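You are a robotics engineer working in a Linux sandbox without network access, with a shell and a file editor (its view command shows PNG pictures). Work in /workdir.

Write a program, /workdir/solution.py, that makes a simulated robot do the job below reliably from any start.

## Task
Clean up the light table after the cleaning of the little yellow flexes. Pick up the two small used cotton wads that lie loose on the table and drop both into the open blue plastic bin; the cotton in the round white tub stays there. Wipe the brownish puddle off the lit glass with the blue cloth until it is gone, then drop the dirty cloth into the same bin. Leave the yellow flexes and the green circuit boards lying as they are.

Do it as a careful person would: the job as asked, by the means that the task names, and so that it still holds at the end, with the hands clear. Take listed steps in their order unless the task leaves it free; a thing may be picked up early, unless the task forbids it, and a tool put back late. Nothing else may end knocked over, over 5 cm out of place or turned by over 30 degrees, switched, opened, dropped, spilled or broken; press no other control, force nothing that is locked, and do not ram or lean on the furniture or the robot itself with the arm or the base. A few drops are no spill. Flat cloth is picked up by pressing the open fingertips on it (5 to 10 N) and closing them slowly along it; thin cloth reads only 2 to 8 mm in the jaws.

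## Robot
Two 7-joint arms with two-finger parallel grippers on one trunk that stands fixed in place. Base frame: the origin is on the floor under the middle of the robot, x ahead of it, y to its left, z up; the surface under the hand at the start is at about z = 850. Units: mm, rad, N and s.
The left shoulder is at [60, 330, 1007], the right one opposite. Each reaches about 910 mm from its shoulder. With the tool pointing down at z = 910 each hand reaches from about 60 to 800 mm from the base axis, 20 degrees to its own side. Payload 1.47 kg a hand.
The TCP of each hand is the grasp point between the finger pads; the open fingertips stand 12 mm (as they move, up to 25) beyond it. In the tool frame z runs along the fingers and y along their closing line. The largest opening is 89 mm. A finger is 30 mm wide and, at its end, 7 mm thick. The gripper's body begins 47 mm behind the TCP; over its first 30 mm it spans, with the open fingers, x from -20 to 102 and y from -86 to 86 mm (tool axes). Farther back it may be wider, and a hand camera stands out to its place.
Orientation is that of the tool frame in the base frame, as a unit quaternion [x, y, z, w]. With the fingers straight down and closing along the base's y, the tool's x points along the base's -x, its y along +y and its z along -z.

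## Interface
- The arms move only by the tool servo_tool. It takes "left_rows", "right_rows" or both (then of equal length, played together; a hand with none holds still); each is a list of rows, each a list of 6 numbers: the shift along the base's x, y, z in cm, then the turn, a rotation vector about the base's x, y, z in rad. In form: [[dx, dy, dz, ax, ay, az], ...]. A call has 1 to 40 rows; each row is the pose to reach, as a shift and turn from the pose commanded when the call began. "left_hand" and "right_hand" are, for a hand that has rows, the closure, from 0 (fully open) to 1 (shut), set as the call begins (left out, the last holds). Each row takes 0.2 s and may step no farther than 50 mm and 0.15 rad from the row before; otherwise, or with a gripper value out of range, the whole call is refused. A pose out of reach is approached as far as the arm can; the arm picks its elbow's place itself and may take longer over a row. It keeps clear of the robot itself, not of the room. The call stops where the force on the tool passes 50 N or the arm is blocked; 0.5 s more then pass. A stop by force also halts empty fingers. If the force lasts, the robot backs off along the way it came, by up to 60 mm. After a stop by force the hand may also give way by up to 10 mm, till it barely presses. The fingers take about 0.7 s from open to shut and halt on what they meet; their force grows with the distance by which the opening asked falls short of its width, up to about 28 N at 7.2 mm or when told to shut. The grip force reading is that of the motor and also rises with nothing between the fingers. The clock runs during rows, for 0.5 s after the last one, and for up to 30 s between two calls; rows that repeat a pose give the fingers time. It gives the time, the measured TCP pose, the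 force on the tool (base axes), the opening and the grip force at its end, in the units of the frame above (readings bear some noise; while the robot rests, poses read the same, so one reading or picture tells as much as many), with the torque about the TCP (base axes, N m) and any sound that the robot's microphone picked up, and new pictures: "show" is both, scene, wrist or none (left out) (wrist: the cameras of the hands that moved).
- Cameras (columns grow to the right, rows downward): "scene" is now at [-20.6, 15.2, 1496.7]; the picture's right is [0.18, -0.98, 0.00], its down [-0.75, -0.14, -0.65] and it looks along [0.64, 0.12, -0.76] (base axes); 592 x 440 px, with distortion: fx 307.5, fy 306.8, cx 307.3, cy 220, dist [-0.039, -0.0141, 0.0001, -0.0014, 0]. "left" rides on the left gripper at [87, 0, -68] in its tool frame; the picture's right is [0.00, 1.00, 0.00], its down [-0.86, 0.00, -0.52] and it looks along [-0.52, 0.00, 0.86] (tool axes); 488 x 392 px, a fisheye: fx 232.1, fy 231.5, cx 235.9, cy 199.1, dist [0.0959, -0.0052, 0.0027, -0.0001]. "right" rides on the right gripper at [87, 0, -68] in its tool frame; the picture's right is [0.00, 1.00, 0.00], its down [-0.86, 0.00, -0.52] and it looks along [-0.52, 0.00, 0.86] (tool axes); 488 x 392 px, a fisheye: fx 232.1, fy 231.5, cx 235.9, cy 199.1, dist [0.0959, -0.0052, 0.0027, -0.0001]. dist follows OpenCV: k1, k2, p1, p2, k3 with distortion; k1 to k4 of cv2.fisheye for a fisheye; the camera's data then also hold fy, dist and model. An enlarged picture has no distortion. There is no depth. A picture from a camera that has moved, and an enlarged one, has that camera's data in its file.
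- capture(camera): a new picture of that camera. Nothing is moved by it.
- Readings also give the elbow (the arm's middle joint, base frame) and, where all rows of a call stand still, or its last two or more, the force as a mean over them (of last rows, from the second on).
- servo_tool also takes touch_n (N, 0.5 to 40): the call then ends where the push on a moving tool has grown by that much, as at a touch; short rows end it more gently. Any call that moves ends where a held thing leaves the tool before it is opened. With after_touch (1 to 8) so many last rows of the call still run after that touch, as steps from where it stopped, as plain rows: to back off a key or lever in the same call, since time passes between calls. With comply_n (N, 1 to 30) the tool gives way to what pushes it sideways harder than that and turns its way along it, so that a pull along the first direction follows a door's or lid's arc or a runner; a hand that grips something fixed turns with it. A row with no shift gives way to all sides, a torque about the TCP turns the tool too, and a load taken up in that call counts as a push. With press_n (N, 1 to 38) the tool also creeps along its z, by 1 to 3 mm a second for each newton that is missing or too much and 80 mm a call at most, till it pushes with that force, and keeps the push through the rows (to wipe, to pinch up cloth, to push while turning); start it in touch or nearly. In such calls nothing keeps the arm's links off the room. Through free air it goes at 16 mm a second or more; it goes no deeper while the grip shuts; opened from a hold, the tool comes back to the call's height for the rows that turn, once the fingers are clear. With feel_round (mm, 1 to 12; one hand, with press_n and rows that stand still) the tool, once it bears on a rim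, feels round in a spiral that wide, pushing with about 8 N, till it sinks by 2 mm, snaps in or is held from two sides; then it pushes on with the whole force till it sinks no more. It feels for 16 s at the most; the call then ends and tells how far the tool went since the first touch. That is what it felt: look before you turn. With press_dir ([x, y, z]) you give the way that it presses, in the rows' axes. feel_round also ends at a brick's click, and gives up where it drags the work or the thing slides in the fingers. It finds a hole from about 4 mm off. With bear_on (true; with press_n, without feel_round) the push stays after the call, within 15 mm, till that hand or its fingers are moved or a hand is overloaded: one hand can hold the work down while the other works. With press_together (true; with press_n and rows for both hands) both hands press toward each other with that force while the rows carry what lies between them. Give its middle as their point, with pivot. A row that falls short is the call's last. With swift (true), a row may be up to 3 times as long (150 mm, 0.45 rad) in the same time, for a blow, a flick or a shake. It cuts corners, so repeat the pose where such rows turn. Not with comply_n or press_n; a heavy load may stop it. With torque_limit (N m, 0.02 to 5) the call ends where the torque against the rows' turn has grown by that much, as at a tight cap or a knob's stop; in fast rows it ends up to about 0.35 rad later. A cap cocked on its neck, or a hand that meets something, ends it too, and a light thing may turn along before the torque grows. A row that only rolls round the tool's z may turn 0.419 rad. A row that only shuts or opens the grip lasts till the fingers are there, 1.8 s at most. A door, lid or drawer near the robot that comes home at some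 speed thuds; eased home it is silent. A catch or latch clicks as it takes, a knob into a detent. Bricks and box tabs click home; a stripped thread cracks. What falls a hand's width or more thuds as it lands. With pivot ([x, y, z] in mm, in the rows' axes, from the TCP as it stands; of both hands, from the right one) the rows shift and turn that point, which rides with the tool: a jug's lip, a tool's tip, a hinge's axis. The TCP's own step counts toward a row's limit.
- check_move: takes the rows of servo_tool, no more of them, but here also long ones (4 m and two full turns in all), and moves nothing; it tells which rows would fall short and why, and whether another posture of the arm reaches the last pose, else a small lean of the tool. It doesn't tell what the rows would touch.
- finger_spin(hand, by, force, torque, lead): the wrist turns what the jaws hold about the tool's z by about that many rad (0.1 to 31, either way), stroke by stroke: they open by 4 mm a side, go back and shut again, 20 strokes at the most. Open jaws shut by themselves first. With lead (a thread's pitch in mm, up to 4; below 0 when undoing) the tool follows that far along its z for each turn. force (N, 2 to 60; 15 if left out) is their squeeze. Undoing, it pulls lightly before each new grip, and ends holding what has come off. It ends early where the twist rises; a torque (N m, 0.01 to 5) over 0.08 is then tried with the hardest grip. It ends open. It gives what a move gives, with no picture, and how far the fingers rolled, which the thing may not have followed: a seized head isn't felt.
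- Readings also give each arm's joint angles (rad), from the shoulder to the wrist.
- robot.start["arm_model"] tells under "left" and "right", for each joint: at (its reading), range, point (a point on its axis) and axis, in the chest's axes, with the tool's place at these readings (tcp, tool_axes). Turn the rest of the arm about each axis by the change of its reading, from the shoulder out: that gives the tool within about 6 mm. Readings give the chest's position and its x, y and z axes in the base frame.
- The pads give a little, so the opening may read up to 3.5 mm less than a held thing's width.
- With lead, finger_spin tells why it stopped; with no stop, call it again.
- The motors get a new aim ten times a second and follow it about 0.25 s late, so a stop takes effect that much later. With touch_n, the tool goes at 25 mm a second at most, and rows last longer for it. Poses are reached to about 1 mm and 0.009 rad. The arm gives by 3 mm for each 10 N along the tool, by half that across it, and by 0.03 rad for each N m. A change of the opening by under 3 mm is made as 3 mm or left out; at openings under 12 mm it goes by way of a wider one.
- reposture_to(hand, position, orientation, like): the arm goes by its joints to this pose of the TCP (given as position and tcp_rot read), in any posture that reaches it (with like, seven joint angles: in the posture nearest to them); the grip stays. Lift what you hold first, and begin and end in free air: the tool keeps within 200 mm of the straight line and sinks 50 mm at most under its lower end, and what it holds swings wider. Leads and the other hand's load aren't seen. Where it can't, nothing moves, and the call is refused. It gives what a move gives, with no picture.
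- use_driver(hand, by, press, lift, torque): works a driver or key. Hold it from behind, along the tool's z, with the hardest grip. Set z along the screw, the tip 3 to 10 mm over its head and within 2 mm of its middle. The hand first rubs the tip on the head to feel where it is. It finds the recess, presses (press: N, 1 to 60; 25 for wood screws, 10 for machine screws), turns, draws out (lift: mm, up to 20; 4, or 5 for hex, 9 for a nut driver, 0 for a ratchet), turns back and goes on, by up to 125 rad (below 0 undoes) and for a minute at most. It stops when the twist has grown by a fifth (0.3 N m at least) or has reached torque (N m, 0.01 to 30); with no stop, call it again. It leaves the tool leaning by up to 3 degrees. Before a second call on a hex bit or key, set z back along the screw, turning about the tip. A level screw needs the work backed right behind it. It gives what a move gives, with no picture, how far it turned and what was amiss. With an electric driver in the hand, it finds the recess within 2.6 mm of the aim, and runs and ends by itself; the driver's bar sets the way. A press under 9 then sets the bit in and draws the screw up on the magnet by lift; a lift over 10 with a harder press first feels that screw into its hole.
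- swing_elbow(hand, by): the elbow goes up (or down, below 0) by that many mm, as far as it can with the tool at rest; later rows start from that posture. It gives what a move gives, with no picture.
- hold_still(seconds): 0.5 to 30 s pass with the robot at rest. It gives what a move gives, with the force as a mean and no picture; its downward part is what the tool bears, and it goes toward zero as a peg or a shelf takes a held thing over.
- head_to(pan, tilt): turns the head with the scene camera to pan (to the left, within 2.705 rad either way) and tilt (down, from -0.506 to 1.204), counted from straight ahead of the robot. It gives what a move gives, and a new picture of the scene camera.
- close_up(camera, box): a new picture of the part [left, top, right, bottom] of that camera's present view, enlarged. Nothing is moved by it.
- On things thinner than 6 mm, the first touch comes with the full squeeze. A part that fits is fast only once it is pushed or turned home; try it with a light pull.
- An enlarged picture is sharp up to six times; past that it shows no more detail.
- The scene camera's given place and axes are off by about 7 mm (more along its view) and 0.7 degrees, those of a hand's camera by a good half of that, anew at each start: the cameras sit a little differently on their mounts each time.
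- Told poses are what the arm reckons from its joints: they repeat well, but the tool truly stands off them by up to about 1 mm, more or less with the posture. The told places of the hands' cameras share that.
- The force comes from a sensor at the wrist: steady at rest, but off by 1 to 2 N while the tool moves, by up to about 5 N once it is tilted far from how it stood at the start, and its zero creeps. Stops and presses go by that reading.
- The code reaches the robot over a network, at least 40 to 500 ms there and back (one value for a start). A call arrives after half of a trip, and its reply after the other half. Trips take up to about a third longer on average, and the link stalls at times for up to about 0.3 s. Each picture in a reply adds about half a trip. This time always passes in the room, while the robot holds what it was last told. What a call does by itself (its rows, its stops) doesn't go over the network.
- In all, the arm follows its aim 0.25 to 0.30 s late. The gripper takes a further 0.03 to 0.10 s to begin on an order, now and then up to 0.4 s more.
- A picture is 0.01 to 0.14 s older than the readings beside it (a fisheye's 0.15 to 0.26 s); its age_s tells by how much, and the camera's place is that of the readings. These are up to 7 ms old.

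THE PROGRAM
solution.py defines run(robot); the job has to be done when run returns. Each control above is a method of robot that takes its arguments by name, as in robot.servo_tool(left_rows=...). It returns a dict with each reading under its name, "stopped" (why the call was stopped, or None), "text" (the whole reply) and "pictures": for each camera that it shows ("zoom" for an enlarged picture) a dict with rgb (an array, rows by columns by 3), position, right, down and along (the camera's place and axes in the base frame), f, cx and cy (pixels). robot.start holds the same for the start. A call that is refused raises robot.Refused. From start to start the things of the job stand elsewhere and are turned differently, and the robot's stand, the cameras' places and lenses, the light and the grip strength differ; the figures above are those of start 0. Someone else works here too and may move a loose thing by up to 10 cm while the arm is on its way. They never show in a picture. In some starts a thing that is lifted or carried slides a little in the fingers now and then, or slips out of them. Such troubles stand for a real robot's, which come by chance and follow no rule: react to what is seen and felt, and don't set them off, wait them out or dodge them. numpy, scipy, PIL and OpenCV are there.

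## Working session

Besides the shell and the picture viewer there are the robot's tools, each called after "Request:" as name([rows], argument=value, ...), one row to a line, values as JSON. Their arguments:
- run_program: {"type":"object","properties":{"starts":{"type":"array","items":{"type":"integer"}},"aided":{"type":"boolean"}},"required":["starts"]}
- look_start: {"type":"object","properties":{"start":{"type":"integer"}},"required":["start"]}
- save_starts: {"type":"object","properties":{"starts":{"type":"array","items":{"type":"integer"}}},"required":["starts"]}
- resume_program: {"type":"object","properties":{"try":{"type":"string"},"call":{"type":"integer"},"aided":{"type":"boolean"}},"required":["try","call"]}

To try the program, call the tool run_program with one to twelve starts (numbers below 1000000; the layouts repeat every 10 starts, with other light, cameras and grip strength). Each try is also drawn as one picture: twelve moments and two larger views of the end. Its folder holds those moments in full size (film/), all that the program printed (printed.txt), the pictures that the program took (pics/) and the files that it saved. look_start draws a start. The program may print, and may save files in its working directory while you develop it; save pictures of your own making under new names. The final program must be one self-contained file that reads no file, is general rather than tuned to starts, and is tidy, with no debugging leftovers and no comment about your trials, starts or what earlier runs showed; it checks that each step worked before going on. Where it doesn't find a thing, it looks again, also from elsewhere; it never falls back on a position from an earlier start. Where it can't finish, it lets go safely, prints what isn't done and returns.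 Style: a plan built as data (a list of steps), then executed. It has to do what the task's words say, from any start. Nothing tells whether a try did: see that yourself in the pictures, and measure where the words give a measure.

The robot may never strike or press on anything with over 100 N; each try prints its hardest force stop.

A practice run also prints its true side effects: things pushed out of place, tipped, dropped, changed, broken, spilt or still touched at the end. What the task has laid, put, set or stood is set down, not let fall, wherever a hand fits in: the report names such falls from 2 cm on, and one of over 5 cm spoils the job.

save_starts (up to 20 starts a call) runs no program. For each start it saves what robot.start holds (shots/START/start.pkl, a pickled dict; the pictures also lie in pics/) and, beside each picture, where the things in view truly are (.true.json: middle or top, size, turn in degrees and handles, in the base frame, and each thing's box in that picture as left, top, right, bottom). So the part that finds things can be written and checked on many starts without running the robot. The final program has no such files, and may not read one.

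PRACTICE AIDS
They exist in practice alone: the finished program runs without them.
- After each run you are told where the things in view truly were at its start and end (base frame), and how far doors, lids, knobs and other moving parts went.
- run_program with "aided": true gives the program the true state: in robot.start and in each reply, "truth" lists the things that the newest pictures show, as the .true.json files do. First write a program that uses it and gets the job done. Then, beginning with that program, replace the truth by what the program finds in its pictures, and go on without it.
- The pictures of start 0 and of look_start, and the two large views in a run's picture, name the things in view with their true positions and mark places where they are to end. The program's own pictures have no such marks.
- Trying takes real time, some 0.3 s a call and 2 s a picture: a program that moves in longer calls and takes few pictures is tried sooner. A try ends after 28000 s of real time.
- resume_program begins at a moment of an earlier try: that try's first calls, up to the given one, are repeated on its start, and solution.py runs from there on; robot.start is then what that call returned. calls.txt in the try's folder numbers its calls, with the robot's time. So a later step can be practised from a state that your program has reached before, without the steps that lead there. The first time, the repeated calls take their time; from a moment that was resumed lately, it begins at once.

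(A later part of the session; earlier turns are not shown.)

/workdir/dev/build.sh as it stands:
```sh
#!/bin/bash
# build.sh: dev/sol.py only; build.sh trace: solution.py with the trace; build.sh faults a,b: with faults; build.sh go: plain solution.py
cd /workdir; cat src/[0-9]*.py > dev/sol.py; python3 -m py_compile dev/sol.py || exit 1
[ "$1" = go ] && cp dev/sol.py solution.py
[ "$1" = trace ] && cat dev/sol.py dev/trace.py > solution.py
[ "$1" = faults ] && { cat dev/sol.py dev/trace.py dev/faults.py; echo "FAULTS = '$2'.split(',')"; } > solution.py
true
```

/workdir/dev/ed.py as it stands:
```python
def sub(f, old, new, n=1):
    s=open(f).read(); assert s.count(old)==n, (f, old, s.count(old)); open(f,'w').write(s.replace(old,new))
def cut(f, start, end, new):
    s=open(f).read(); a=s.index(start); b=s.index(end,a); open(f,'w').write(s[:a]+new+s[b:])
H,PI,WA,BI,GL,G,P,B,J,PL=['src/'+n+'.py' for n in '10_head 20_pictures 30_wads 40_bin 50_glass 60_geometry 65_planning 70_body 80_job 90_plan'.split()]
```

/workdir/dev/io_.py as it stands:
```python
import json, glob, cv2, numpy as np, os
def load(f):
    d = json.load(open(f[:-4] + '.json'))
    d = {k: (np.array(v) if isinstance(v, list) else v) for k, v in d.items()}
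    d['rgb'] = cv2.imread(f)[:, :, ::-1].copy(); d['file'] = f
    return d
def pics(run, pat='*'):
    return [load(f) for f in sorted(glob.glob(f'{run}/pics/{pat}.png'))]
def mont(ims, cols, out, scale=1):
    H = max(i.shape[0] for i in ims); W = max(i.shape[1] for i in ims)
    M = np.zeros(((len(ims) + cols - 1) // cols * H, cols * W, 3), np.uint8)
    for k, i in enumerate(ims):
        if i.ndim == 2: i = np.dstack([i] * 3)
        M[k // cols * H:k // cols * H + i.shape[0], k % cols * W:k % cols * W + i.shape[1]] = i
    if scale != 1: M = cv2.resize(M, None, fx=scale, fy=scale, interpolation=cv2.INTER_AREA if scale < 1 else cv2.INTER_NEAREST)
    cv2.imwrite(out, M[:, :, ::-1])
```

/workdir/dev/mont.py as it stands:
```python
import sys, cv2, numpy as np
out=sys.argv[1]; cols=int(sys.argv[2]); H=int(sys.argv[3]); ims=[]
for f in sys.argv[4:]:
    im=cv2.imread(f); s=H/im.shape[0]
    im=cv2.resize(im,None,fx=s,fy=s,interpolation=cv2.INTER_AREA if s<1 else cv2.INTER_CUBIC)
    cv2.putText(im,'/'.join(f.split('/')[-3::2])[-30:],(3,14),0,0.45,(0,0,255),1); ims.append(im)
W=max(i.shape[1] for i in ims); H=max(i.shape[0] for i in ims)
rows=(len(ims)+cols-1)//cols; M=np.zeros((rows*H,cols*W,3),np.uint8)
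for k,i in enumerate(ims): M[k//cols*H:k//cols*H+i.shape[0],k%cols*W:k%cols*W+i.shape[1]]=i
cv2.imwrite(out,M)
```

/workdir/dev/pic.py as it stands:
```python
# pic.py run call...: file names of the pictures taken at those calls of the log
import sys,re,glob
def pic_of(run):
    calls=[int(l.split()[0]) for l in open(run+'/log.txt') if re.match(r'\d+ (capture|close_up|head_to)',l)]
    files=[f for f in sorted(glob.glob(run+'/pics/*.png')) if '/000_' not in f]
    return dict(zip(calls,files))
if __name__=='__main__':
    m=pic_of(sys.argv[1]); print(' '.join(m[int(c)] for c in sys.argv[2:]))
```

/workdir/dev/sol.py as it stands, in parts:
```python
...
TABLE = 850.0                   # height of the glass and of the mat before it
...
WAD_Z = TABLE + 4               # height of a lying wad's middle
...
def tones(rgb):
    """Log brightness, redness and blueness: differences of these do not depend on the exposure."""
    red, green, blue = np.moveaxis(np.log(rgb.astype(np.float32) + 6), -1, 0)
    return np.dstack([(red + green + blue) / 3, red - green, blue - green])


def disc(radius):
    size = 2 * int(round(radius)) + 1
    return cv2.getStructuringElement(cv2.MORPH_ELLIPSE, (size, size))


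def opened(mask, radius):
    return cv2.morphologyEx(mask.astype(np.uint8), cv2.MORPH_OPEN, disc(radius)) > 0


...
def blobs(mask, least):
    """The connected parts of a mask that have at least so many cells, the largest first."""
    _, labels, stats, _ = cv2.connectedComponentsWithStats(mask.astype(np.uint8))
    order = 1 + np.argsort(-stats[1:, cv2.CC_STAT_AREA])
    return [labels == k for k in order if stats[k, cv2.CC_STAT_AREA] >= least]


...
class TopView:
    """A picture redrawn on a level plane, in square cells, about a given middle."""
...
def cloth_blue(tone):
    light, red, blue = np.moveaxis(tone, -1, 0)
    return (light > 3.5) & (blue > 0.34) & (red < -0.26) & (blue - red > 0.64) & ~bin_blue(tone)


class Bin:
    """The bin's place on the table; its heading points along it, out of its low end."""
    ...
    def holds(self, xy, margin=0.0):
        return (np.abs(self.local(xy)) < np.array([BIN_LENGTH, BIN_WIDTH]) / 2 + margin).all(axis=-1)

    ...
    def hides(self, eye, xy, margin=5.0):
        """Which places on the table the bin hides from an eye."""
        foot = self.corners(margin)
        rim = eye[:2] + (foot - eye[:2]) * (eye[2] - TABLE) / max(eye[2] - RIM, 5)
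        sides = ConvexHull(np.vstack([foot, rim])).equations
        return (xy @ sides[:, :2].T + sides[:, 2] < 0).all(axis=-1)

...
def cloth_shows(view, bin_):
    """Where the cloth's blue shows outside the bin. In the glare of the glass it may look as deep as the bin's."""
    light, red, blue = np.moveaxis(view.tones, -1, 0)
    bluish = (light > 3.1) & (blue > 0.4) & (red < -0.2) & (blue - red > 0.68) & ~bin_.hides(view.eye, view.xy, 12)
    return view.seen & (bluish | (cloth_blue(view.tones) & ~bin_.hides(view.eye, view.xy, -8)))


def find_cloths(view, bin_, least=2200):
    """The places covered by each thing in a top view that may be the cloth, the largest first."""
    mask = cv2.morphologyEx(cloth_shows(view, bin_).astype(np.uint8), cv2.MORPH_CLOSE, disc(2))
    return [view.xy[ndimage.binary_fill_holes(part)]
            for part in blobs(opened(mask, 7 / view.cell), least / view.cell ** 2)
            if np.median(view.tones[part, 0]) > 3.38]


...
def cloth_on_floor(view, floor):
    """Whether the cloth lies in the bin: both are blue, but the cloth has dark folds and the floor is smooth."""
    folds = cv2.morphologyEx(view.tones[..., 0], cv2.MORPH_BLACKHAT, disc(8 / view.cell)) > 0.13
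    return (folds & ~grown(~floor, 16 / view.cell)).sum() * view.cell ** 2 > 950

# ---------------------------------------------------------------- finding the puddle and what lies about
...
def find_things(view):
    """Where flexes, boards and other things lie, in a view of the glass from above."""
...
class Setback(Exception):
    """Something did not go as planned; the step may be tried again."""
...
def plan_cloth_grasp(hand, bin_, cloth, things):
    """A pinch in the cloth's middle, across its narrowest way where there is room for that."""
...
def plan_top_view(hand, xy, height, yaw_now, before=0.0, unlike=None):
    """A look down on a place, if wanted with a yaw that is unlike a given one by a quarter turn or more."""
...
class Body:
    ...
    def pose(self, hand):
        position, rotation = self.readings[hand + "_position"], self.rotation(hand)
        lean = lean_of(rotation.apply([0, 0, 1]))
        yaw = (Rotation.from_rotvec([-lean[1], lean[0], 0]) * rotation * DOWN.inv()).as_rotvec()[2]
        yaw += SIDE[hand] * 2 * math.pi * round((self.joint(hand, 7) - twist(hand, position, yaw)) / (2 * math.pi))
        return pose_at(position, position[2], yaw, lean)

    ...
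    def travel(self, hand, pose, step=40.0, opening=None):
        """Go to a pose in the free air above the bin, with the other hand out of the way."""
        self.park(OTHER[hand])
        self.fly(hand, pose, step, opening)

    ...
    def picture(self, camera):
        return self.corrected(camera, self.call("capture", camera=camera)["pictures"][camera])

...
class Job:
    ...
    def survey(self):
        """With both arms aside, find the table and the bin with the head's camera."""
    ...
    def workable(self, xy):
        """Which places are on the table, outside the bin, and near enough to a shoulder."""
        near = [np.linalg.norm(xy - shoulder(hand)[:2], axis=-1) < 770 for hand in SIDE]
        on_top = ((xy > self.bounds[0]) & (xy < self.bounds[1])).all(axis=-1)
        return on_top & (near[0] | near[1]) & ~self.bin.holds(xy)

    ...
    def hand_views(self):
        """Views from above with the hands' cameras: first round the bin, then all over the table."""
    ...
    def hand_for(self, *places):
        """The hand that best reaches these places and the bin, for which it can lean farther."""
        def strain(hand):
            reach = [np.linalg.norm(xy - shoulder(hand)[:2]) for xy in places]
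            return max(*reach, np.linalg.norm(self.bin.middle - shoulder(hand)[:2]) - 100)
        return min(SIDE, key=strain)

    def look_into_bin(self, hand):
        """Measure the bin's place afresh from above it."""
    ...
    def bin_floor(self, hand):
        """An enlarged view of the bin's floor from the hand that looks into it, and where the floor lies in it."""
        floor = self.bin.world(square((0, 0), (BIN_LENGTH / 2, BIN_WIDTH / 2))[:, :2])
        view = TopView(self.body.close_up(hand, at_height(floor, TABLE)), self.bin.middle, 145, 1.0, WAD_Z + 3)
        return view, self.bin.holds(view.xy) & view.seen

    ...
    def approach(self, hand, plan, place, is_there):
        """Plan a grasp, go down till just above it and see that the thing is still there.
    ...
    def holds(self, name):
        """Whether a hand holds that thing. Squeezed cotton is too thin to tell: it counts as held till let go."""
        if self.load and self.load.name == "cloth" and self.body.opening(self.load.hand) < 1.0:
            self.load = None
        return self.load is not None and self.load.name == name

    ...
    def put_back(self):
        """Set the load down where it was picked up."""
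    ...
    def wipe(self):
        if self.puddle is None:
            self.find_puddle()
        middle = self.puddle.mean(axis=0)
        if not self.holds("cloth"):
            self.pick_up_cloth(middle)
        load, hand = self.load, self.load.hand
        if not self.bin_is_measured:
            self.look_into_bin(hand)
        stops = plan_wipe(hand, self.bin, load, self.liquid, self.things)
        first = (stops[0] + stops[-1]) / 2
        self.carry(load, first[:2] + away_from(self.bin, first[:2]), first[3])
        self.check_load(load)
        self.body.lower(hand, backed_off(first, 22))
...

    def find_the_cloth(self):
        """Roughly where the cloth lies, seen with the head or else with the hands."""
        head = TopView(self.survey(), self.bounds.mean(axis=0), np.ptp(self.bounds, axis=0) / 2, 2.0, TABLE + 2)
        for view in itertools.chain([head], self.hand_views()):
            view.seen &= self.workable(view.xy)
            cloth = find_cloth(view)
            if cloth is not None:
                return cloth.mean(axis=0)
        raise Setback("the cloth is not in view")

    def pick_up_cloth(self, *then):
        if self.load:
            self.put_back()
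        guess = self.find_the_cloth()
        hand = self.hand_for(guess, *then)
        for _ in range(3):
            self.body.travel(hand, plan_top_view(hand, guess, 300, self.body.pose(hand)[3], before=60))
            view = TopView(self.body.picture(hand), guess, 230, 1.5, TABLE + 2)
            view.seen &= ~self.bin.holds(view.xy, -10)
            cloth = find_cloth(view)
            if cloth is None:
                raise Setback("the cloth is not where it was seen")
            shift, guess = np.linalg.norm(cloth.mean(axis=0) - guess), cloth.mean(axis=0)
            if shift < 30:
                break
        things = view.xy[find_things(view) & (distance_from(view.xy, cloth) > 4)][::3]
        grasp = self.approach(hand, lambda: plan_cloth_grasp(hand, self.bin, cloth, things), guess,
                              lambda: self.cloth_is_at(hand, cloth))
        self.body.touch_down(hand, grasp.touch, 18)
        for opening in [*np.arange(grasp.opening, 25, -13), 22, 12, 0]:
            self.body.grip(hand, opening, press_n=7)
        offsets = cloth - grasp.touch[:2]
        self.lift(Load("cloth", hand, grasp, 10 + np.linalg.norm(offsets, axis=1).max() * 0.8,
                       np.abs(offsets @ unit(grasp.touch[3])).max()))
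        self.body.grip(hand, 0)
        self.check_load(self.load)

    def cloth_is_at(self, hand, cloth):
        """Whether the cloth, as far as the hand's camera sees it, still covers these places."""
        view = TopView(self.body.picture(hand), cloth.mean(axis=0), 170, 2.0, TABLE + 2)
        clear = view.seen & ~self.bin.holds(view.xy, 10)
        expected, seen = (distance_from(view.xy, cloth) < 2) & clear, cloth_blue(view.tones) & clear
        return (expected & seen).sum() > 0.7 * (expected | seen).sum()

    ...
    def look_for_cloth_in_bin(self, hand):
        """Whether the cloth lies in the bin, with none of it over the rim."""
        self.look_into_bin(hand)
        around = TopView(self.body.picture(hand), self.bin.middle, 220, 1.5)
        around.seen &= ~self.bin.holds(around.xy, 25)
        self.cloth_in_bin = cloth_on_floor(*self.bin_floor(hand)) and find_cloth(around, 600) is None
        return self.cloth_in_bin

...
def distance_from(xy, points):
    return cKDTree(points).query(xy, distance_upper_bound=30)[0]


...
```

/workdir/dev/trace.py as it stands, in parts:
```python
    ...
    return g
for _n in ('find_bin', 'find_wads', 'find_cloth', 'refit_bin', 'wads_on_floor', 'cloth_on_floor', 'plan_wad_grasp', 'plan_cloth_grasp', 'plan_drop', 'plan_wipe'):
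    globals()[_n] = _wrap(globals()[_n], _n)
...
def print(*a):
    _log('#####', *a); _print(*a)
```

```bash
cd /workdir && cat > dev/e33.py <<'E'
import sys; sys.path.insert(0,'dev')
from ed import *
sub(BI,"view.cell ** 2 > 950\n",'''view.cell ** 2 > 1100


def cloth_over_rim(view, bin_):
    """Whether some of the cloth shows on or outside the bin's rim, in a view from above the bin."""
    outside = cloth_blue(view.tones) & view.seen & ~bin_.holds(view.xy, 25)
    return bool(blobs(opened(outside, 6 / view.cell), 600 / view.cell ** 2))
''')
sub(BI,"def find_cloths(view, bin_, least=2200):","def find_cloths(view, bin_):")
sub(BI,"7 / view.cell), least / view.cell ** 2)","7 / view.cell), 2200 / view.cell ** 2)")
cut(J,"    def find_the_cloth(self):","        grasp = self.approach(hand, lambda: plan_cloth_grasp",'''    def likely_cloths(self):
        """Places where the cloth may lie, as the head and then the hands see them."""
        head = TopView(self.survey(), self.bounds.mean(axis=0), np.ptp(self.bounds, axis=0) / 2, 2.0, TABLE + 2)
        if not self.bin_is_measured:
            self.look_into_bin(self.hand_for(self.bin.middle))
        for view in itertools.chain([head], self.hand_views()):
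            view.seen &= self.workable(view.xy)
            for cloth in find_cloths(view, self.bin_from_head if view is head else self.bin)[:3]:
                yield cloth.mean(axis=0)

    def measure_cloth(self, hand, guess):
        """The cloth near a place and the things round it, seen from above; or None."""
        for _ in range(3):
            self.body.travel(hand, plan_top_view(hand, guess, 300, self.body.pose(hand)[3], before=60))
            view = TopView(self.body.picture(hand), guess, 230, 1.5, TABLE + 2)
            cloths = [cloth for cloth in find_cloths(view, self.bin) if self.workable(cloth.mean(axis=0))]
            if not cloths:
                return None
            shift, guess = np.linalg.norm(cloths[0].mean(axis=0) - guess), cloths[0].mean(axis=0)
            if shift < 30:
                break
        return cloths[0], view.xy[find_things(view) & (distance_from(view.xy, cloths[0]) > 4)][::3]

    def find_the_cloth(self, then):
        """The hand that best takes the cloth and then reaches the given places, the cloth, and the things round it."""
        for guess in self.likely_cloths():
            hand = self.hand_for(guess, *then)
            with contextlib.suppress(Setback):
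                measured = self.measure_cloth(hand, guess)
                if measured:
                    return hand, *measured
        raise Setback("the cloth is not in view")

    def pick_up_cloth(self, then=()):
        if self.load:
            self.put_back()
        hand, cloth, things = self.find_the_cloth(then)
''')
sub(J,"plan_cloth_grasp(hand, self.bin, cloth, things), guess,","plan_cloth_grasp(hand, self.bin, cloth, things), cloth.mean(axis=0),")
sub(J,"self.pick_up_cloth(middle)","self.pick_up_cloth(then=[middle])")
sub(J,'''        clear = view.seen & ~self.bin.holds(view.xy, 10)
        expected, seen = (distance_from(view.xy, cloth) < 2) & clear, cloth_blue(view.tones) & clear
''','''        clear = view.seen & ~self.bin.hides(view.eye, view.xy, 12)
        expected, seen = (distance_from(view.xy, cloth) < 2) & clear, opened(cloth_shows(view, self.bin), 3) & clear
''')
cut(J,"        around = TopView(self.body.picture(hand), self.bin.middle, 220, 1.5)","        return self.cloth_in_bin",'''        around = TopView(self.body.picture(hand), self.bin.middle, 220, 1.5)
        self.cloth_in_bin = cloth_on_floor(*self.bin_floor(hand)) and not cloth_over_rim(around, self.bin)
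''')
sub('dev/trace.py',"'find_cloth', ","'find_cloths', 'cloth_over_rim', ")
E
python3 dev/e33.py && dev/build.sh faults wipe_slip && cat dev/res.sh dev/lg.sh
```

```text
#!/bin/bash
for d in "$@"; do echo "== $d $(tail -1 $d/calls.txt)"; grep "#####" $d/log.txt | grep -v "Done:" | uniq -c; python3 - $d <<'P'
import re,sys
J=[[float(x) for x in m.split(',')] for m in re.findall(r' j=\[([^\]]*)\]',open(sys.argv[1]+'/log.txt').read())]
el=[int(x) for x in re.findall(r' el=(\d+)',open(sys.argv[1]+'/log.txt').read())]
print('   max|j1,j3,j7|',[max(abs(j[k]) for j in J) for k in (0,2,6)],'min elbow',min(el))
P
done
#!/bin/bash
# short view of a log: no plain moves, no joint angles
f=$1/log.txt; shift
grep -v "TRUTH microfibre\|close_up\|capture" $f | sed -e 's/ j=\[[^]]*\]//' -e 's/stopped in row [0-9]* ([a-z]* hand): the force on the tool changed.*/TOUCH/' -e "s/\(_hand': 0\.[0-9][0-9]\)[0-9]*/\1/" -e 's/\(\.[0-9][0-9]\)[0-9][0-9]*/\1/g' | cut -c1-${W:-170}
```

Request:
run_program(starts=[50,53,55], aided=true)

```text
start 50: the program ran to its end; ended at 352 s after 176 calls; force stops 0; side effects: none; picture: runs/028_start50/film.png
truly, at the start (base frame, mm): used cotton wad middle [530.0, -161.0, 853.0]; parts bin middle [331.0, 151.0, 912.0], turned 96.0 degrees; cotton wad middle [608.0, 160.0, 854.0]; microfibre cloth middle [343.0, -202.0, 851.0], its own corners [[266.0, -128.0, 851.0], [270.0, -275.0, 851.0], [417.0, -275.0, 851.0], [413.0, -128.0, 851.0]], 100% lying open
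truly, at the end (base frame, mm): used cotton wad middle [285.0, 141.0, 857.0]; parts bin middle [331.0, 151.0, 912.0], turned 96.0 degrees; cotton wad middle [364.0, 170.0, 860.0]; microfibre cloth middle [315.0, 144.0, 864.0], its own corners [[383.0, 122.0, 855.0], [330.0, 186.0, 855.0], [246.0, 184.0, 855.0], [293.0, 111.0, 855.0]], 39% lying open; driver flex middle [499.0, 564.0, 850.0], turned -18.0 degrees; middle of the flex middle [512.0, 560.0, 850.0], turned to 0.0 degrees (shut 0.0, open 80.0); curled end of the flex middle [539.0, -375.0, 856.0], turned to 1.3 degrees (shut 0.0, open 80.0); curled end of the flex middle [525.0, 556.0, 852.0], turned to 1.3 degrees (shut 0.0, open 80.0); middle of the flex middle [540.0, -362.0, 854.0], turned to 0.0 degrees (shut 0.0, open 80.0); driver flex middle [541.0, -349.0, 854.0], turned -94.0 degrees; clear flex box middle [555.0, -360.0, 864.0], turned -90.0 degrees; curled end of the flex middle [573.0, -373.0, 856.0], turned to 1.3 degrees (shut 0.0, open 80.0); middle of the flex middle [572.0, -360.0, 854.0], turned to 0.0 degrees (shut 0.0, open 80.0); driver flex middle [571.0, -347.0, 854.0], turned -87.0 degrees
truly, parts that move: middle of the flex turns from 0 (shut) to 80 (open) degrees: 0 at the start, 0 to 0 on the way, 0 at the end; curled end of the flex turns from 0 (shut) to 80 (open) degrees: 1.3 at the start, 1.3 to 1.3 on the way, 1.3 at the end; middle of the flex turns from 0 (shut) to 80 (open) degrees: 0 at the start, 0 to 0 on the way, 0 at the end; curled end of the flex turns from 0 (shut) to 80 (open) degrees: 1.3 at the start, 1.3 to 1.3 on the way, 1.3 at the end; curled end of the flex turns from 0 (shut) to 80 (open) degrees: 1.3 at the start, 1.3 to 1.3 on the way, 1.3 at the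 end; middle of the flex turns from 0 (shut) to 80 (open) degrees: 0 at the start, 0 to 0 on the way, 0 at the end; curled end of the flex turns from 0 (shut) to 80 (open) degrees: 1.3 at the start, 1.3 to 1.3 on the way, 1.3 at the end; middle of the flex turns from 0 (shut) to 80 (open) degrees: 0 at the start, 0 to 0 on the way, 0 at the end
Done: the bin is found.
Done: the first cotton wad is in the bin.
Done: the second cotton wad is in the bin.
Setback: the cloth is not in the fingers.
Done: the puddle is wiped off the glass.
Done: the cloth is in the bin.
Done: the hands are clear.

start 53: the program ran to its end; ended at 482 s after 213 calls; force stops 1, the hardest at 50 N; side effects: none; picture: runs/028_start53/film.png
truly, at the start (base frame, mm): used cotton wad middle [530.0, -111.0, 853.0]; parts bin middle [380.0, 60.0, 912.0], turned 11.0 degrees; cotton wad middle [608.0, 210.0, 854.0]; microfibre cloth middle [343.0, -152.0, 851.0], its own corners [[266.0, -78.0, 851.0], [270.0, -225.0, 851.0], [417.0, -225.0, 851.0], [413.0, -78.0, 851.0]], 100% lying open; driver flex middle [541.0, -299.0, 854.0], turned -94.0 degrees; curled end of the flex middle [539.0, -325.0, 856.0], turned to 1.3 degrees (shut 0.0, open 80.0); clear flex box middle [555.0, -310.0, 864.0], turned -90.0 degrees; driver flex middle [571.0, -297.0, 854.0], turned -87.0 degrees
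truly, at the end (base frame, mm): used cotton wad middle [390.0, 121.0, 859.0]; parts bin middle [380.0, 60.0, 912.0], turned 11.0 degrees; cotton wad middle [384.0, 61.0, 858.0]; microfibre cloth middle [378.0, 61.0, 865.0], its own corners [[329.0, 111.0, 855.0], [364.0, 10.0, 855.0], [410.0, 1.0, 855.0], [373.0, 117.0, 859.0]], 32% lying open; curled end of the flex middle [539.0, -325.0, 856.0], turned to 1.3 degrees (shut 0.0, open 80.0); middle of the flex middle [540.0, -312.0, 854.0], turned to 0.0 degrees (shut 0.0, open 80.0); driver flex middle [541.0, -299.0, 854.0], turned -94.0 degrees; clear flex box middle [555.0, -310.0, 864.0], turned -90.0 degrees
truly, parts that move: curled end of the flex turns from 0 (shut) to 80 (open) degrees: 1.3 at the start, 1.3 to 1.3 on the way, 1.3 at the end; middle of the flex turns from 0 (shut) to 80 (open) degrees: 0 at the start, 0 to 0 on the way, 0 at the end; curled end of the flex turns from 0 (shut) to 80 (open) degrees: 1.3 at the start, 1.3 to 1.3 on the way, 1.3 at the end; curled end of the flex turns from 0 (shut) to 80 (open) degrees: 1.3 at the start, 1.3 to 1.3 on the way, 1.3 at the end; curled end of the flex turns from 0 (shut) to 80 (open) degrees: 1.3 at the start, 1.3 to 1.3 on the way, 1.3 at the end; curled end of the flex turns from 0 (shut) to 80 (open) degrees: 1.3 at the start, 1.3 to 1.3 on the way, 1.3 at the end; tweezer leg turns from 0 (shut) to 4 (open) degrees: -0 at the start, -0 to -0 on the way, -0 at the end; solvent dish slides from 0 (shut) to 6 (open) mm: -0 at the start, -0 to -0 on the way, -0 at the end
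Done: the bin is found.
Done: the first cotton wad is in the bin.
Done: the second cotton wad is in the bin.
Setback: the cloth is not in the fingers.
Setback: what was to be picked up does not show between the fingers.
Done: the puddle is wiped off the glass.
Done: the cloth is in the bin.
Done: the hands are clear.

start 55: the program ran to its end; ended at 438 s after 212 calls; force stops 0; side effects: none; picture: runs/028_start55/film.png
truly, at the start (base frame, mm): used cotton wad middle [530.0, -61.0, 853.0]; parts bin middle [572.0, 355.0, 912.0], turned -141.0 degrees; cotton wad middle [666.0, 250.0, 854.0]; microfibre cloth middle [343.0, -102.0, 851.0], its own corners [[266.0, -28.0, 851.0], [270.0, -175.0, 851.0], [417.0, -175.0, 851.0], [413.0, -28.0, 851.0]], 100% lying open
truly, at the end (base frame, mm): parts bin middle [572.0, 355.0, 912.0], turned -141.0 degrees; cotton wad middle [573.0, 365.0, 860.0]; microfibre cloth middle [579.0, 343.0, 867.0], its own corners [[559.0, 398.0, 855.0], [527.0, 346.0, 856.0], [592.0, 279.0, 855.0], [615.0, 325.0, 856.0]], 35% lying open
truly, parts that move: curled end of the flex turns from 0 (shut) to 80 (open) degrees: 1.3 at the start, 1.3 to 1.3 on the way, 1.3 at the end; middle of the flex turns from 0 (shut) to 80 (open) degrees: 0 at the start, 0 to 0 on the way, 0 at the end; tweezer leg turns from 0 (shut) to 4 (open) degrees: -0 at the start, -0 to -0 on the way, -0 at the end; middle of the flex turns from 0 (shut) to 80 (open) degrees: 0 at the start, 0 to 0 on the way, 0 at the end; middle of the flex turns from 0 (shut) to 80 (open) degrees: 0 at the start, 0 to 0 on the way, 0 at the end; curled end of the flex turns from 0 (shut) to 80 (open) degrees: 1.3 at the start,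 1.3 to 1.3 on the way, 1.3 at the end; curled end of the flex turns from 0 (shut) to 80 (open) degrees: 1.3 at the start, 1.3 to 1.3 on the way, 1.3 at the end; solvent dish slides from 0 (shut) to 6 (open) mm: -0 at the start, -0 to -0 on the way, -0 at the end
Done: the bin is found.
Setback: what was to be picked up does not show between the fingers.
Done: the first cotton wad is in the bin.
Done: the second cotton wad is in the bin.
Setback: what was to be picked up does not show between the fingers.
Setback: the cloth is not in the fingers.
Setback: what was to be picked up does not show between the fingers.
Done: the puddle is wiped off the glass.
Done: the cloth is in the bin.
Done: the hands are clear.
```

```bash
cd /workdir && W=230 dev/lg.sh runs/028_start53 | grep -n -B14 -A10 "stopped\|passed\|50 N" | tail -n 60; echo; W=170 dev/lg.sh runs/028_start55 | grep -B7 "#####" | head -n 80
```

```text
138-106 t=251.2 servo left n=7 {'press_n': 6} p=[564.  22. 879.] [ 3.15 -0.12 -0.  ] F=[-0.3, 1.9, 5.1] w=3.6 gf=8.7 el=1224  
139-107 t=252.7 servo left n=3 {'press_n': 6} p=[546.  20. 879.] [ 3.14 -0.12  0.  ] F=[1.4, 0.8, 4.9] w=3.6 gf=8.0 el=1233  
140-108 t=254.9 servo left n=7 {'press_n': 6} p=[545.  75. 879.] [ 3.14 -0.12 -0.01] F=[-0.5, -1.7, 6.1] w=3.6 gf=8.0 el=1251  
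141-109 t=257.1 servo left n=7 {'press_n': 6} p=[546.  23. 879.] [ 3.14 -0.12  0.01] F=[-0.3, 2.5, 6.4] w=3.6 gf=7.3 el=1234  
142-110 t=258.5 servo left n=3 {'press_n': 6} p=[562.  18. 879.] [ 3.14 -0.12 -0.  ] F=[-2.2, 1.1, 7.6] w=3.6 gf=8.4 el=1223  
143-111 t=260.8 servo left n=7 {'press_n': 6} p=[565.  76. 879.] [ 3.14 -0.12 -0.01] F=[0.2, -1.4, 5.6] w=3.6 gf=7.8 el=1241  
144-112 t=263.0 servo left n=7 {'press_n': 6} p=[565.  23. 879.] [ 3.15 -0.12  0.01] F=[-0.4, 2.1, 6.4] w=3.6 gf=7.9 el=1222  
145-113 t=264.4 servo left n=3 {'press_n': 6} p=[546.  20. 880.] [ 3.14 -0.12 -0.01] F=[1.4, -0.1, 4.4] w=3.6 gf=8.3 el=1234  
146-114 t=266.6 servo left n=7 {'press_n': 6} p=[545.  74. 879.] [ 3.14 -0.12 -0.  ] F=[-0.1, -1.5, 5.7] w=3.6 gf=8.7 el=1252  
147-!!!!! FAULT cloth slips while wiping
148-115 t=268.7 servo left n=3 {'left_hand': 0.77} p=[545.  75. 880.] [ 3.14 -0.11 -0.01] F=[0.1, 1.2, 2.7] w=19.2 gf=0.1 el=1252  
149-116 t=270.8 servo left n=6 {} p=[548.  76. 919.] [ 3.15 -0.13  0.  ] F=[-0.4, 0.2, -0.1] w=19.6 gf=0.1 el=1255  
150-117 t=272.7 servo left n=4 {'left_hand': 1.0} p=[548.  76. 919.] [ 3.15 -0.13  0.  ] F=[-0.4, 0.2, -0.1] w=0.0 gf=22.2 el=1255  
151-118 t=274.3 servo left n=4 {} p=[547.  74. 894.] [ 3.14 -0.11 -0.01] F=[-0.1, 0.2, 0.3] w=0.0 gf=23.1 el=1254  
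152:119 t=276.3 servo left n=7 {'press_n': 6} p=[545.  33. 876.] [ 3.14 -0.12  0.  ] F=[-0.3, -0.2, 0.9] w=0.0 gf=22.3 el=1239 stopped in row 7 (left hand): the force on the tool passed its limit at 50 N (the readings are from after t
153-##### Setback: the cloth is not in the fingers.
154-120 t=279.1 servo left n=10 {} p=[ 548.   33. 1031.] [ 3.14 -0.12  0.  ] F=[-0.4, 0.2, 0.0] w=0.0 gf=22.8 el=1250  
155-121 t=282.7 servo left n=13 {} p=[ 290.  450. 1190.] [ 2. -0.  0.] F=[0.0, 0.0, 0.2] w=0.0 gf=22.3 el=1266  
156-122 t=284.0 swing left n=0 {} p=[ 290.  450. 1189.] [ 2. -0.  0.] F=[-0.1, 0.3, 0.1] w=0.0 gf=22.9 el=1272  
157-123 head_to {'pan': 0.0, 'tilt': 0.85}
158-   > find_bin Bin([371.7  45.5], 370) (0.6s)
159-124 head_to {'pan': 0.0, 'tilt': 0.85}
160-   > find_bin Bin([371.7  46.3], 370) (0.7s)
161-   > find_cloths [] (0.1s)
162-125 t=292.4 servo left n=11 {} p=[ 468.  132. 1102.] [ 2.09  0.   -0.  ] F=[-0.2, 0.3, 0.2] w=0.0 gf=23.0 el=1303  

4 t=10.3 servo right n=17 {'right_hand': 1.0} p=[ 290. -450. 1190.] [-2. -0.  0.] F=[0.2, 0.0, 0.0] w=0.0 gf=20.6 el=1268  
5 t=11.5 servo right n=3 {'right_hand': 1.0} p=[ 290. -450. 1190.] [-2. -0.  0.] F=[0.2, 0.0, 0.0] w=0.0 gf=20.7 el=1268  
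6 head_to {'pan': 0.0, 'tilt': 0.85}
   > find_bin Bin([583.4 364.6], 219) (0.5s)
7 t=16.1 servo left n=11 {} p=[ 571.  386. 1167.] [ 2.1  0.  -0. ] F=[0.3, 0.0, 0.1] w=0.0 gf=19.5 el=1283  
8 t=17.1 swing left n=0 {} p=[ 571.  386. 1166.] [ 2.1  0.  -0. ] F=[0.2, 0.1, -0.1] w=0.0 gf=19.4 el=1283  
   > find_bin Bin([573.1 360.2], 219) (0.5s)
##### Done: the bin is found.
--
   > measure_wad [Wad([529.7 -61. ] c=1.7 20x20), []] (0.4s)
   > plan_wad_grasp [[528.95, -61.38, 1028.8, 1.99, -0.0, 0.0], [528.95, -61.38, 898.39, 1.99, -0.0, 0.0], [528.95, -61.38, 874.39, 1.99, -0.0, 0.0], 36.73] (0.0s)
20 t=36.2 servo left n=14 {'left_hand': 0.58} p=[ 530.  -61. 1028.] [1.99 0.   0.  ] F=[0.0, 0.1, -0.5] w=36.8 gf=0.1 el=1232  
21 t=37.4 swing left n=0 {} p=[ 529.  -61. 1029.] [1.99 0.   0.  ] F=[0.3, 0.1, 0.2] w=36.8 gf=0.1 el=1238  
22 t=43.4 servo left n=15 {'touch_n': 7} p=[529. -62. 899.] [1.99 0.   0.  ] F=[0.4, -0.2, 0.1] w=36.8 gf=0.1 el=1229  
   > find_wads [] (0.0s)
   > wad_is_at False (0.1s)
##### Setback: what was to be picked up does not show between the fingers.
--
44 t=90.9 servo left n=2 {'left_hand': 0.49} p=[604. 321. 965.] [ 2.26  0.   -0.  ] F=[0.4, 0.2, 0.2] w=44.9 gf=0.0 el=1278  
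45 t=92.9 servo left n=5 {'left_hand': 1.0} p=[604. 321. 965.] [ 2.26  0.   -0.  ] F=[0.2, 0.0, 0.1] w=0.0 gf=20.6 el=1278  
46 t=94.5 servo left n=3 {'left_hand': 0.49} p=[604. 321. 965.] [ 2.26  0.   -0.  ] F=[-0.1, 0.3, 0.0] w=44.9 gf=0.0 el=1278  
47 t=96.1 servo left n=5 {} p=[ 605.  321. 1031.] [2.25 0.   0.01] F=[-0.1, 0.4, -0.2] w=44.9 gf=0.0 el=1280  
48 t=98.1 servo left n=7 {} p=[ 555.  378. 1167.] [ 2.36 -0.   -0.  ] F=[0.2, 0.3, -0.6] w=44.9 gf=0.1 el=1289  
   > find_bin Bin([571.7 353.9], 219) (0.5s)
   > wads_on_floor 2 (0.0s)
##### Done: the first cotton wad is in the bin.
--
78 t=152.6 servo left n=2 {'left_hand': 0.49} p=[556. 376. 955.] [ 3.83 -0.    0.  ] F=[0.4, 0.2, 0.3] w=44.9 gf=0.1 el=1293  
79 t=154.6 servo left n=5 {'left_hand': 1.0} p=[556. 376. 955.] [ 3.83 -0.    0.  ] F=[0.3, 0.3, 0.0] w=0.0 gf=19.1 el=1293  
80 t=156.2 servo left n=3 {'left_hand': 0.49} p=[556. 376. 955.] [ 3.83 -0.    0.  ] F=[0.3, 0.3, 0.4] w=44.9 gf=0.0 el=1293  
81 t=157.8 servo left n=5 {} p=[ 556.  376. 1031.] [3.83 0.   0.  ] F=[0.0, 0.1, 0.1] w=44.9 gf=0.1 el=1296  
82 t=159.7 servo left n=6 {} p=[ 554.  339. 1167.] [3.92 0.   0.  ] F=[0.1, -0.1, 0.4] w=44.9 gf=0.0 el=1291  
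   > find_bin Bin([571.  356.8], 219) (0.6s)
   > wads_on_floor 3 (0.0s)
##### Done: the second cotton wad is in the bin.
--
   > find_cloths [8725 pts at [ 347. -104.]] (0.0s)
   > plan_cloth_grasp [[346.99, -103.85, 1028.8, 1.57, 0.0, 0.0], [346.99, -103.85, 886.4, 1.57, 0.0, 0.0], [346.99, -103.85, 862.4, 1.57, 0.0, 0.0], 89.0] (0.1s)
96 t=184.0 servo left n=6 {'left_hand': 0.0} p=[ 347. -103. 1028.] [ 1.57 -0.    0.  ] F=[0.4, 0.4, 0.0] w=88.8 gf=0.0 el=1282  
97 t=185.2 swing left n=0 {} p=[ 347. -103. 1028.] [ 1.57 -0.    0.  ] F=[0.3, 0.2, -0.1] w=88.8 gf=0.1 el=1287  
98 t=191.7 servo left n=16 {'touch_n': 7} p=[ 346. -104.  886.] [1.57 0.   0.  ] F=[0.0, 0.4, 0.3] w=88.8 gf=0.1 el=1271  
   > cloth_is_at False (0.1s)
   > pick_up_cloth SETBACK what was to be picked up does not show between the fingers
##### Setback: what was to be picked up does not show between the fingers.
--
130 t=267.3 servo left n=8 {'press_n': 6} p=[586.  94. 879.] [ 1.57 -0.    0.  ] F=[-1.4, -0.1, 6.3] w=3.7 gf=4.3 el=1247  
!!!!! FAULT cloth slips while wiping
131 t=269.2 servo left n=3 {'left_hand': 0.77} p=[586.  94. 879.] [ 1.57 -0.    0.  ] F=[1.0, -0.2, 2.6] w=19.1 gf=0.0 el=1247  
132 t=271.0 servo left n=6 {} p=[584.  95. 919.] [ 1.57 -0.01  0.  ] F=[0.5, 0.3, -0.4] w=19.6 gf=0.0 el=1255  
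133 t=272.8 servo left n=4 {'left_hand': 1.0} p=[584.  95. 919.] [ 1.57 -0.01  0.01] F=[0.2, -0.1, -0.4] w=0.0 gf=20.7 el=1254  
134 t=274.2 servo left n=4 {} p=[586.  94. 894.] [ 1.57 -0.    0.  ] F=[0.3, 0.7, 0.2] w=0.0 gf=19.4 el=1250  
135 t=275.4 servo left n=3 {'press_n': 6} p=[588. 105. 880.] [ 1.57  0.01 -0.01] F=[-0.4, -1.9, 8.7] w=0.0 gf=20.7 el=1250  
##### Setback: the cloth is not in the fingers.
--
   > find_bin Bin([572.2 354.1], 219) (0.6s)
   > plan_cloth_grasp [[573.01, 106.01, 1028.8, 1.65, -0.0, 0.0], [573.01, 106.01, 886.4, 1.65, -0.0, 0.0], [573.01, 106.01, 862.4, 1.65, -0.0, 0.0], 89.0] (0.1s)
145 t=295.6 servo left n=9 {'left_hand': 0.0} p=[ 573.  106. 1029.] [ 1.65 -0.    0.01] F=[0.2, 0.6, 0.0] w=88.8 gf=0.1 el=1271  
146 t=296.5 swing left n=0 {} p=[ 573.  106. 1029.] [ 1.65 -0.    0.01] F=[0.7, 0.4, -0.2] w=88.8 gf=0.0 el=1271  
147 t=303.0 servo left n=16 {'touch_n': 7} p=[573. 107. 886.] [ 1.65  0.01 -0.  ] F=[0.3, 0.1, 0.0] w=88.8 gf=0.1 el=1257  
   > cloth_is_at False (0.1s)
   > pick_up_cloth SETBACK what was to be picked up does not show between the fingers
##### Setback: what was to be picked up does not show between the fingers.
--
191 t=395.9 servo left n=3 {'press_n': 6} p=[515.  66. 876.] [ 1.57 -0.01  0.  ] F=[-0.2, 2.2, 6.9] w=4.8 gf=24.3 el=1269  
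192 t=398.1 servo left n=8 {'press_n': 6} p=[586.  63. 876.] [ 1.57 -0.   -0.01] F=[-1.3, 0.2, 5.2] w=4.8 gf=24.3 el=1236  
193 t=399.8 servo left n=5 {'press_n': 6} p=[554.  88. 876.] [ 1.57  0.   -0.  ] F=[1.4, -0.7, 5.9] w=4.8 gf=24.8 el=1259  
194 t=402.8 servo left n=12 {} p=[ 551.   90. 1073.] [ 1.57 -0.    0.  ] F=[-0.1, 0.5, 0.3] w=4.8 gf=25.4 el=1276  
195 t=406.0 servo left n=13 {} p=[ 330.  259. 1077.] [1.58 0.   0.  ] F=[0.2, 0.2, 0.3] w=4.8 gf=25.4 el=1263  
196 t=410.2 servo right n=18 {} p=[ 410.  -11. 1080.] [-0.52  0.46  0.41] F=[0.1, -0.3, 0.4] w=0.0 gf=20.4 el=1294  
   > inspect_glass None (0.2s)
##### Done: the puddle is wiped off the glass.
--
205 t=428.9 servo left n=5 {'left_hand': 1.0} p=[577. 348. 966.] [2.25 0.   0.  ] F=[-0.3, 0.2, 0.1] w=0.0 gf=19.9 el=1288  
206 t=430.5 servo left n=3 {'left_hand': 0.49} p=[577. 348. 966.] [2.25 0.   0.  ] F=[-0.2, 0.1, 0.0] w=45.3 gf=0.0 el=1288  
207 t=432.5 servo left n=7 {} p=[ 576.  348. 1077.] [2.25 0.   0.  ] F=[0.3, 0.6, 0.2] w=45.3 gf=0.0 el=1291  
208 t=434.1 servo left n=5 {} p=[ 554.  372. 1167.] [ 2.35 -0.    0.  ] F=[0.3, 0.5, 0.3] w=45.3 gf=0.1 el=1290  
   > find_bin Bin([572.  354.6], 219) (0.8s)
   > cloth_on_floor True (0.0s)
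   > cloth_over_rim False (0.0s)
##### Done: the cloth is in the bin.
```

```bash
cd /workdir && grep -n "close_up\|capture" runs/028_start55/log.txt | sed -n '1,30p' | cut -c1-90; python3 dev/mont.py view/a.png 3 400 $(python3 dev/pic.py runs/028_start55 23 50 84 99 148 19)
```

```text
14:9 capture {'camera': 'left'}
21:13 close_up {'camera': 'scene', 'box': [219, 160, 403, 248]}
25:16 close_up {'camera': 'left', 'box': [146, 0, 330, 157]}
29:19 close_up {'camera': 'left', 'box': [145, 0, 330, 157]}
36:23 close_up {'camera': 'left', 'box': [150, 127, 333, 282]}
46:29 close_up {'camera': 'left', 'box': [146, 0, 330, 158]}
49:31 close_up {'camera': 'left', 'box': [147, 0, 332, 158]}
66:40 capture {'camera': 'left'}
78:49 capture {'camera': 'left'}
80:50 close_up {'camera': 'left', 'box': [191, 26, 296, 175]}
86:53 close_up {'camera': 'scene', 'box': [219, 160, 403, 248]}
88:54 close_up {'camera': 'scene', 'box': [72, 160, 263, 248]}
90:55 close_up {'camera': 'scene', 'box': [357, 160, 548, 248]}
92:56 close_up {'camera': 'scene', 'box': [191, 228, 433, 374]}
94:57 close_up {'camera': 'scene', 'box': [8, 227, 253, 373]}
96:58 close_up {'camera': 'scene', 'box': [370, 228, 592, 373]}
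99:60 capture {'camera': 'left'}
102:62 close_up {'camera': 'left', 'box': [145, 0, 330, 157]}
105:64 close_up {'camera': 'left', 'box': [145, 0, 330, 158]}
109:66 capture {'camera': 'left'}
124:74 capture {'camera': 'left'}
137:83 capture {'camera': 'left'}
139:84 close_up {'camera': 'left', 'box': [164, 57, 314, 159]}
145:87 close_up {'camera': 'scene', 'box': [219, 160, 403, 248]}
147:89 close_up {'camera': 'left', 'box': [142, 53, 340, 224]}
156:95 capture {'camera': 'left'}
162:99 capture {'camera': 'left'}
175:106 capture {'camera': 'left'}
231:142 capture {'camera': 'left'}
234:144 capture {'camera': 'left'}
```

View /workdir/view/a.png

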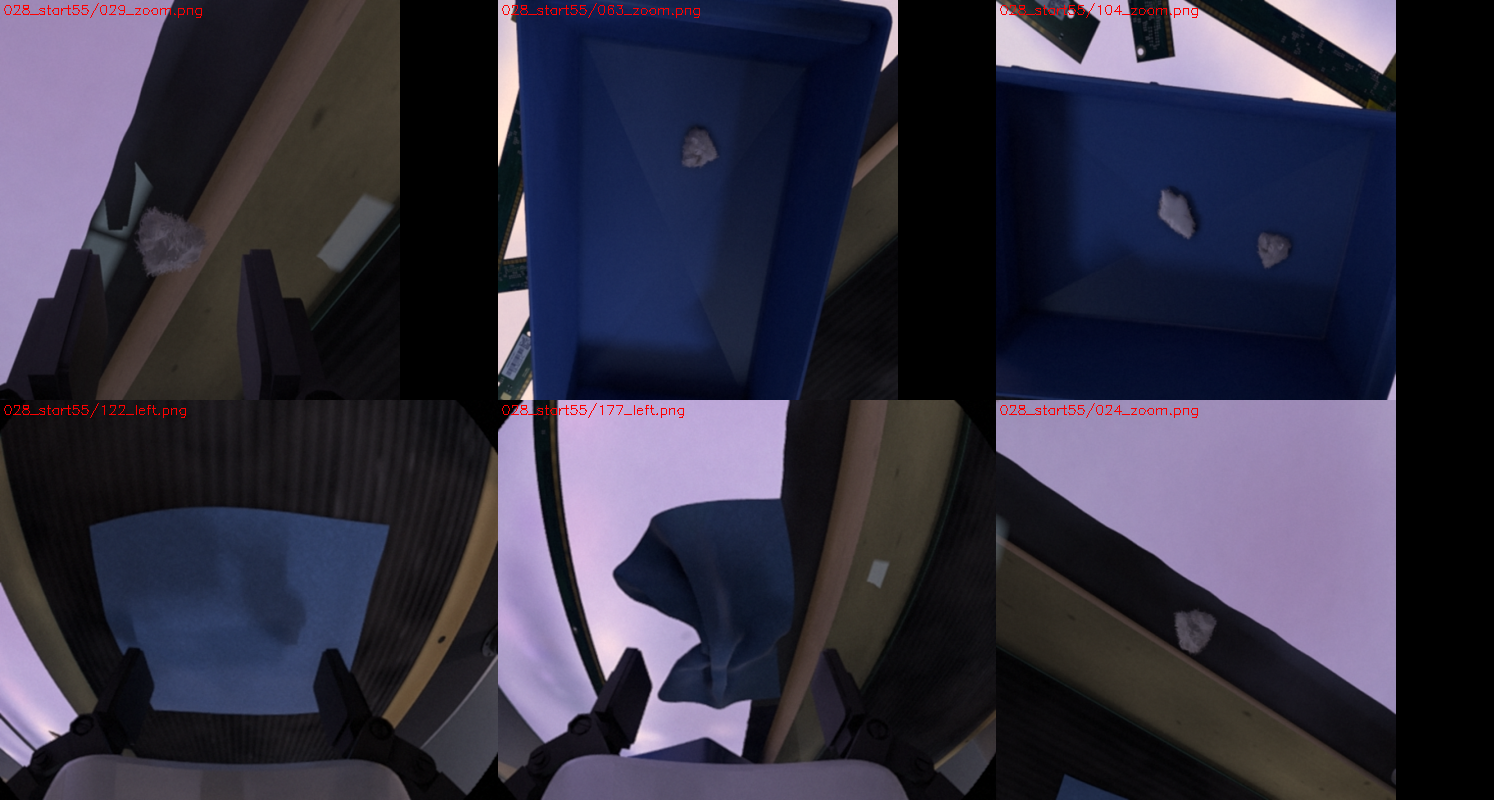

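```bash
cd /workdir && cat > dev/t26.py <<'E'
import sys,pickle; sys.path.insert(0,'dev')
from io_ import *
from sol import *
R='runs/028_start55/pics/'; b=Bin(571.7,353.9,math.radians(129)); ims=[]
for f in('063_zoom','104_zoom'):
    v=TopView(load(R+f+'.png'),b.middle,145,1.0,WAD_Z+3); fl=b.holds(v.xy)&v.seen
    light, red, blue = np.moveaxis(v.tones, -1, 0)
    redder, greyer = (cv2.morphologyEx(layer, cv2.MORPH_TOPHAT, disc(19)) for layer in (light + (2 * red - blue) / 3, red - blue))
    m=opened(fl & (redder > 0.4) & (greyer > 0.3) & (blue - red < 0.8), 3)
    print([(p.sum(),v.xy[p].mean(0).round(),np.median(redder[p]).round(2),np.median(greyer[p]).round(2),np.median(v.tones[p],axis=0).round(2)) for p in blobs(m,100)])
    o=np.clip(v.rgb*2.,0,255).astype(np.uint8); o[m]=(0,255,0); ims.append(o)
v=TopView(load(R+'122_left.png'),(347,-104),170,2.0,TABLE+2); m=cloth_shows(v,b); o=np.clip(v.rgb*2.,0,255).astype(np.uint8); o[m]=(0,255,0); o[~v.seen]//=3; ims.append(cv2.resize(o,(290,290)))
print(np.percentile(v.tones[(np.abs(v.xy-(347,-104))<60).all(-1)&v.seen],[2,10,50,90,98],axis=0).round(2))
v=TopView(load(R+'029_zoom.png'),(530,-61),50,0.5,WAD_Z); ims.append(cv2.resize(np.clip(v.rgb*2.,0,255).astype(np.uint8),(290,290)))
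print(np.percentile(v.tones[(np.abs(v.xy-(530,-61))<5).all(-1)&v.seen],[10,50,90],axis=0).round(2))
mont(ims,4,'view/a.png',1.3)
E
python3 dev/t26.py
```

```text
[(np.int64(429), array([479., 384.]), np.float32(0.51), np.float32(0.38), array([ 3.78, -0.2 ,  0.43], dtype=float32)), (np.int64(334), array([603., 310.]), np.float32(0.85), np.float32(0.76), array([4.31, 0.05, 0.23], dtype=float32))]
[(np.int64(462), array([568., 364.]), np.float32(1.25), np.float32(0.93), array([4.53, 0.02, 0.23], dtype=float32)), (np.int64(419), array([474., 378.]), np.float32(0.64), np.float32(0.48), array([ 3.51, -0.23,  0.5 ], dtype=float32)), (np.int64(378), array([598., 303.]), np.float32(1.1), np.float32(0.95), array([4.24, 0.05, 0.24], dtype=float32))]
[[ 3.91 -0.25  0.4 ]
 [ 3.93 -0.24  0.41]
 [ 4.1  -0.23  0.42]
 [ 4.32 -0.21  0.43]
 [ 4.34 -0.2   0.44]]
[[4.13 0.07 0.13]
 [4.26 0.08 0.14]
 [4.34 0.1  0.15]]
```

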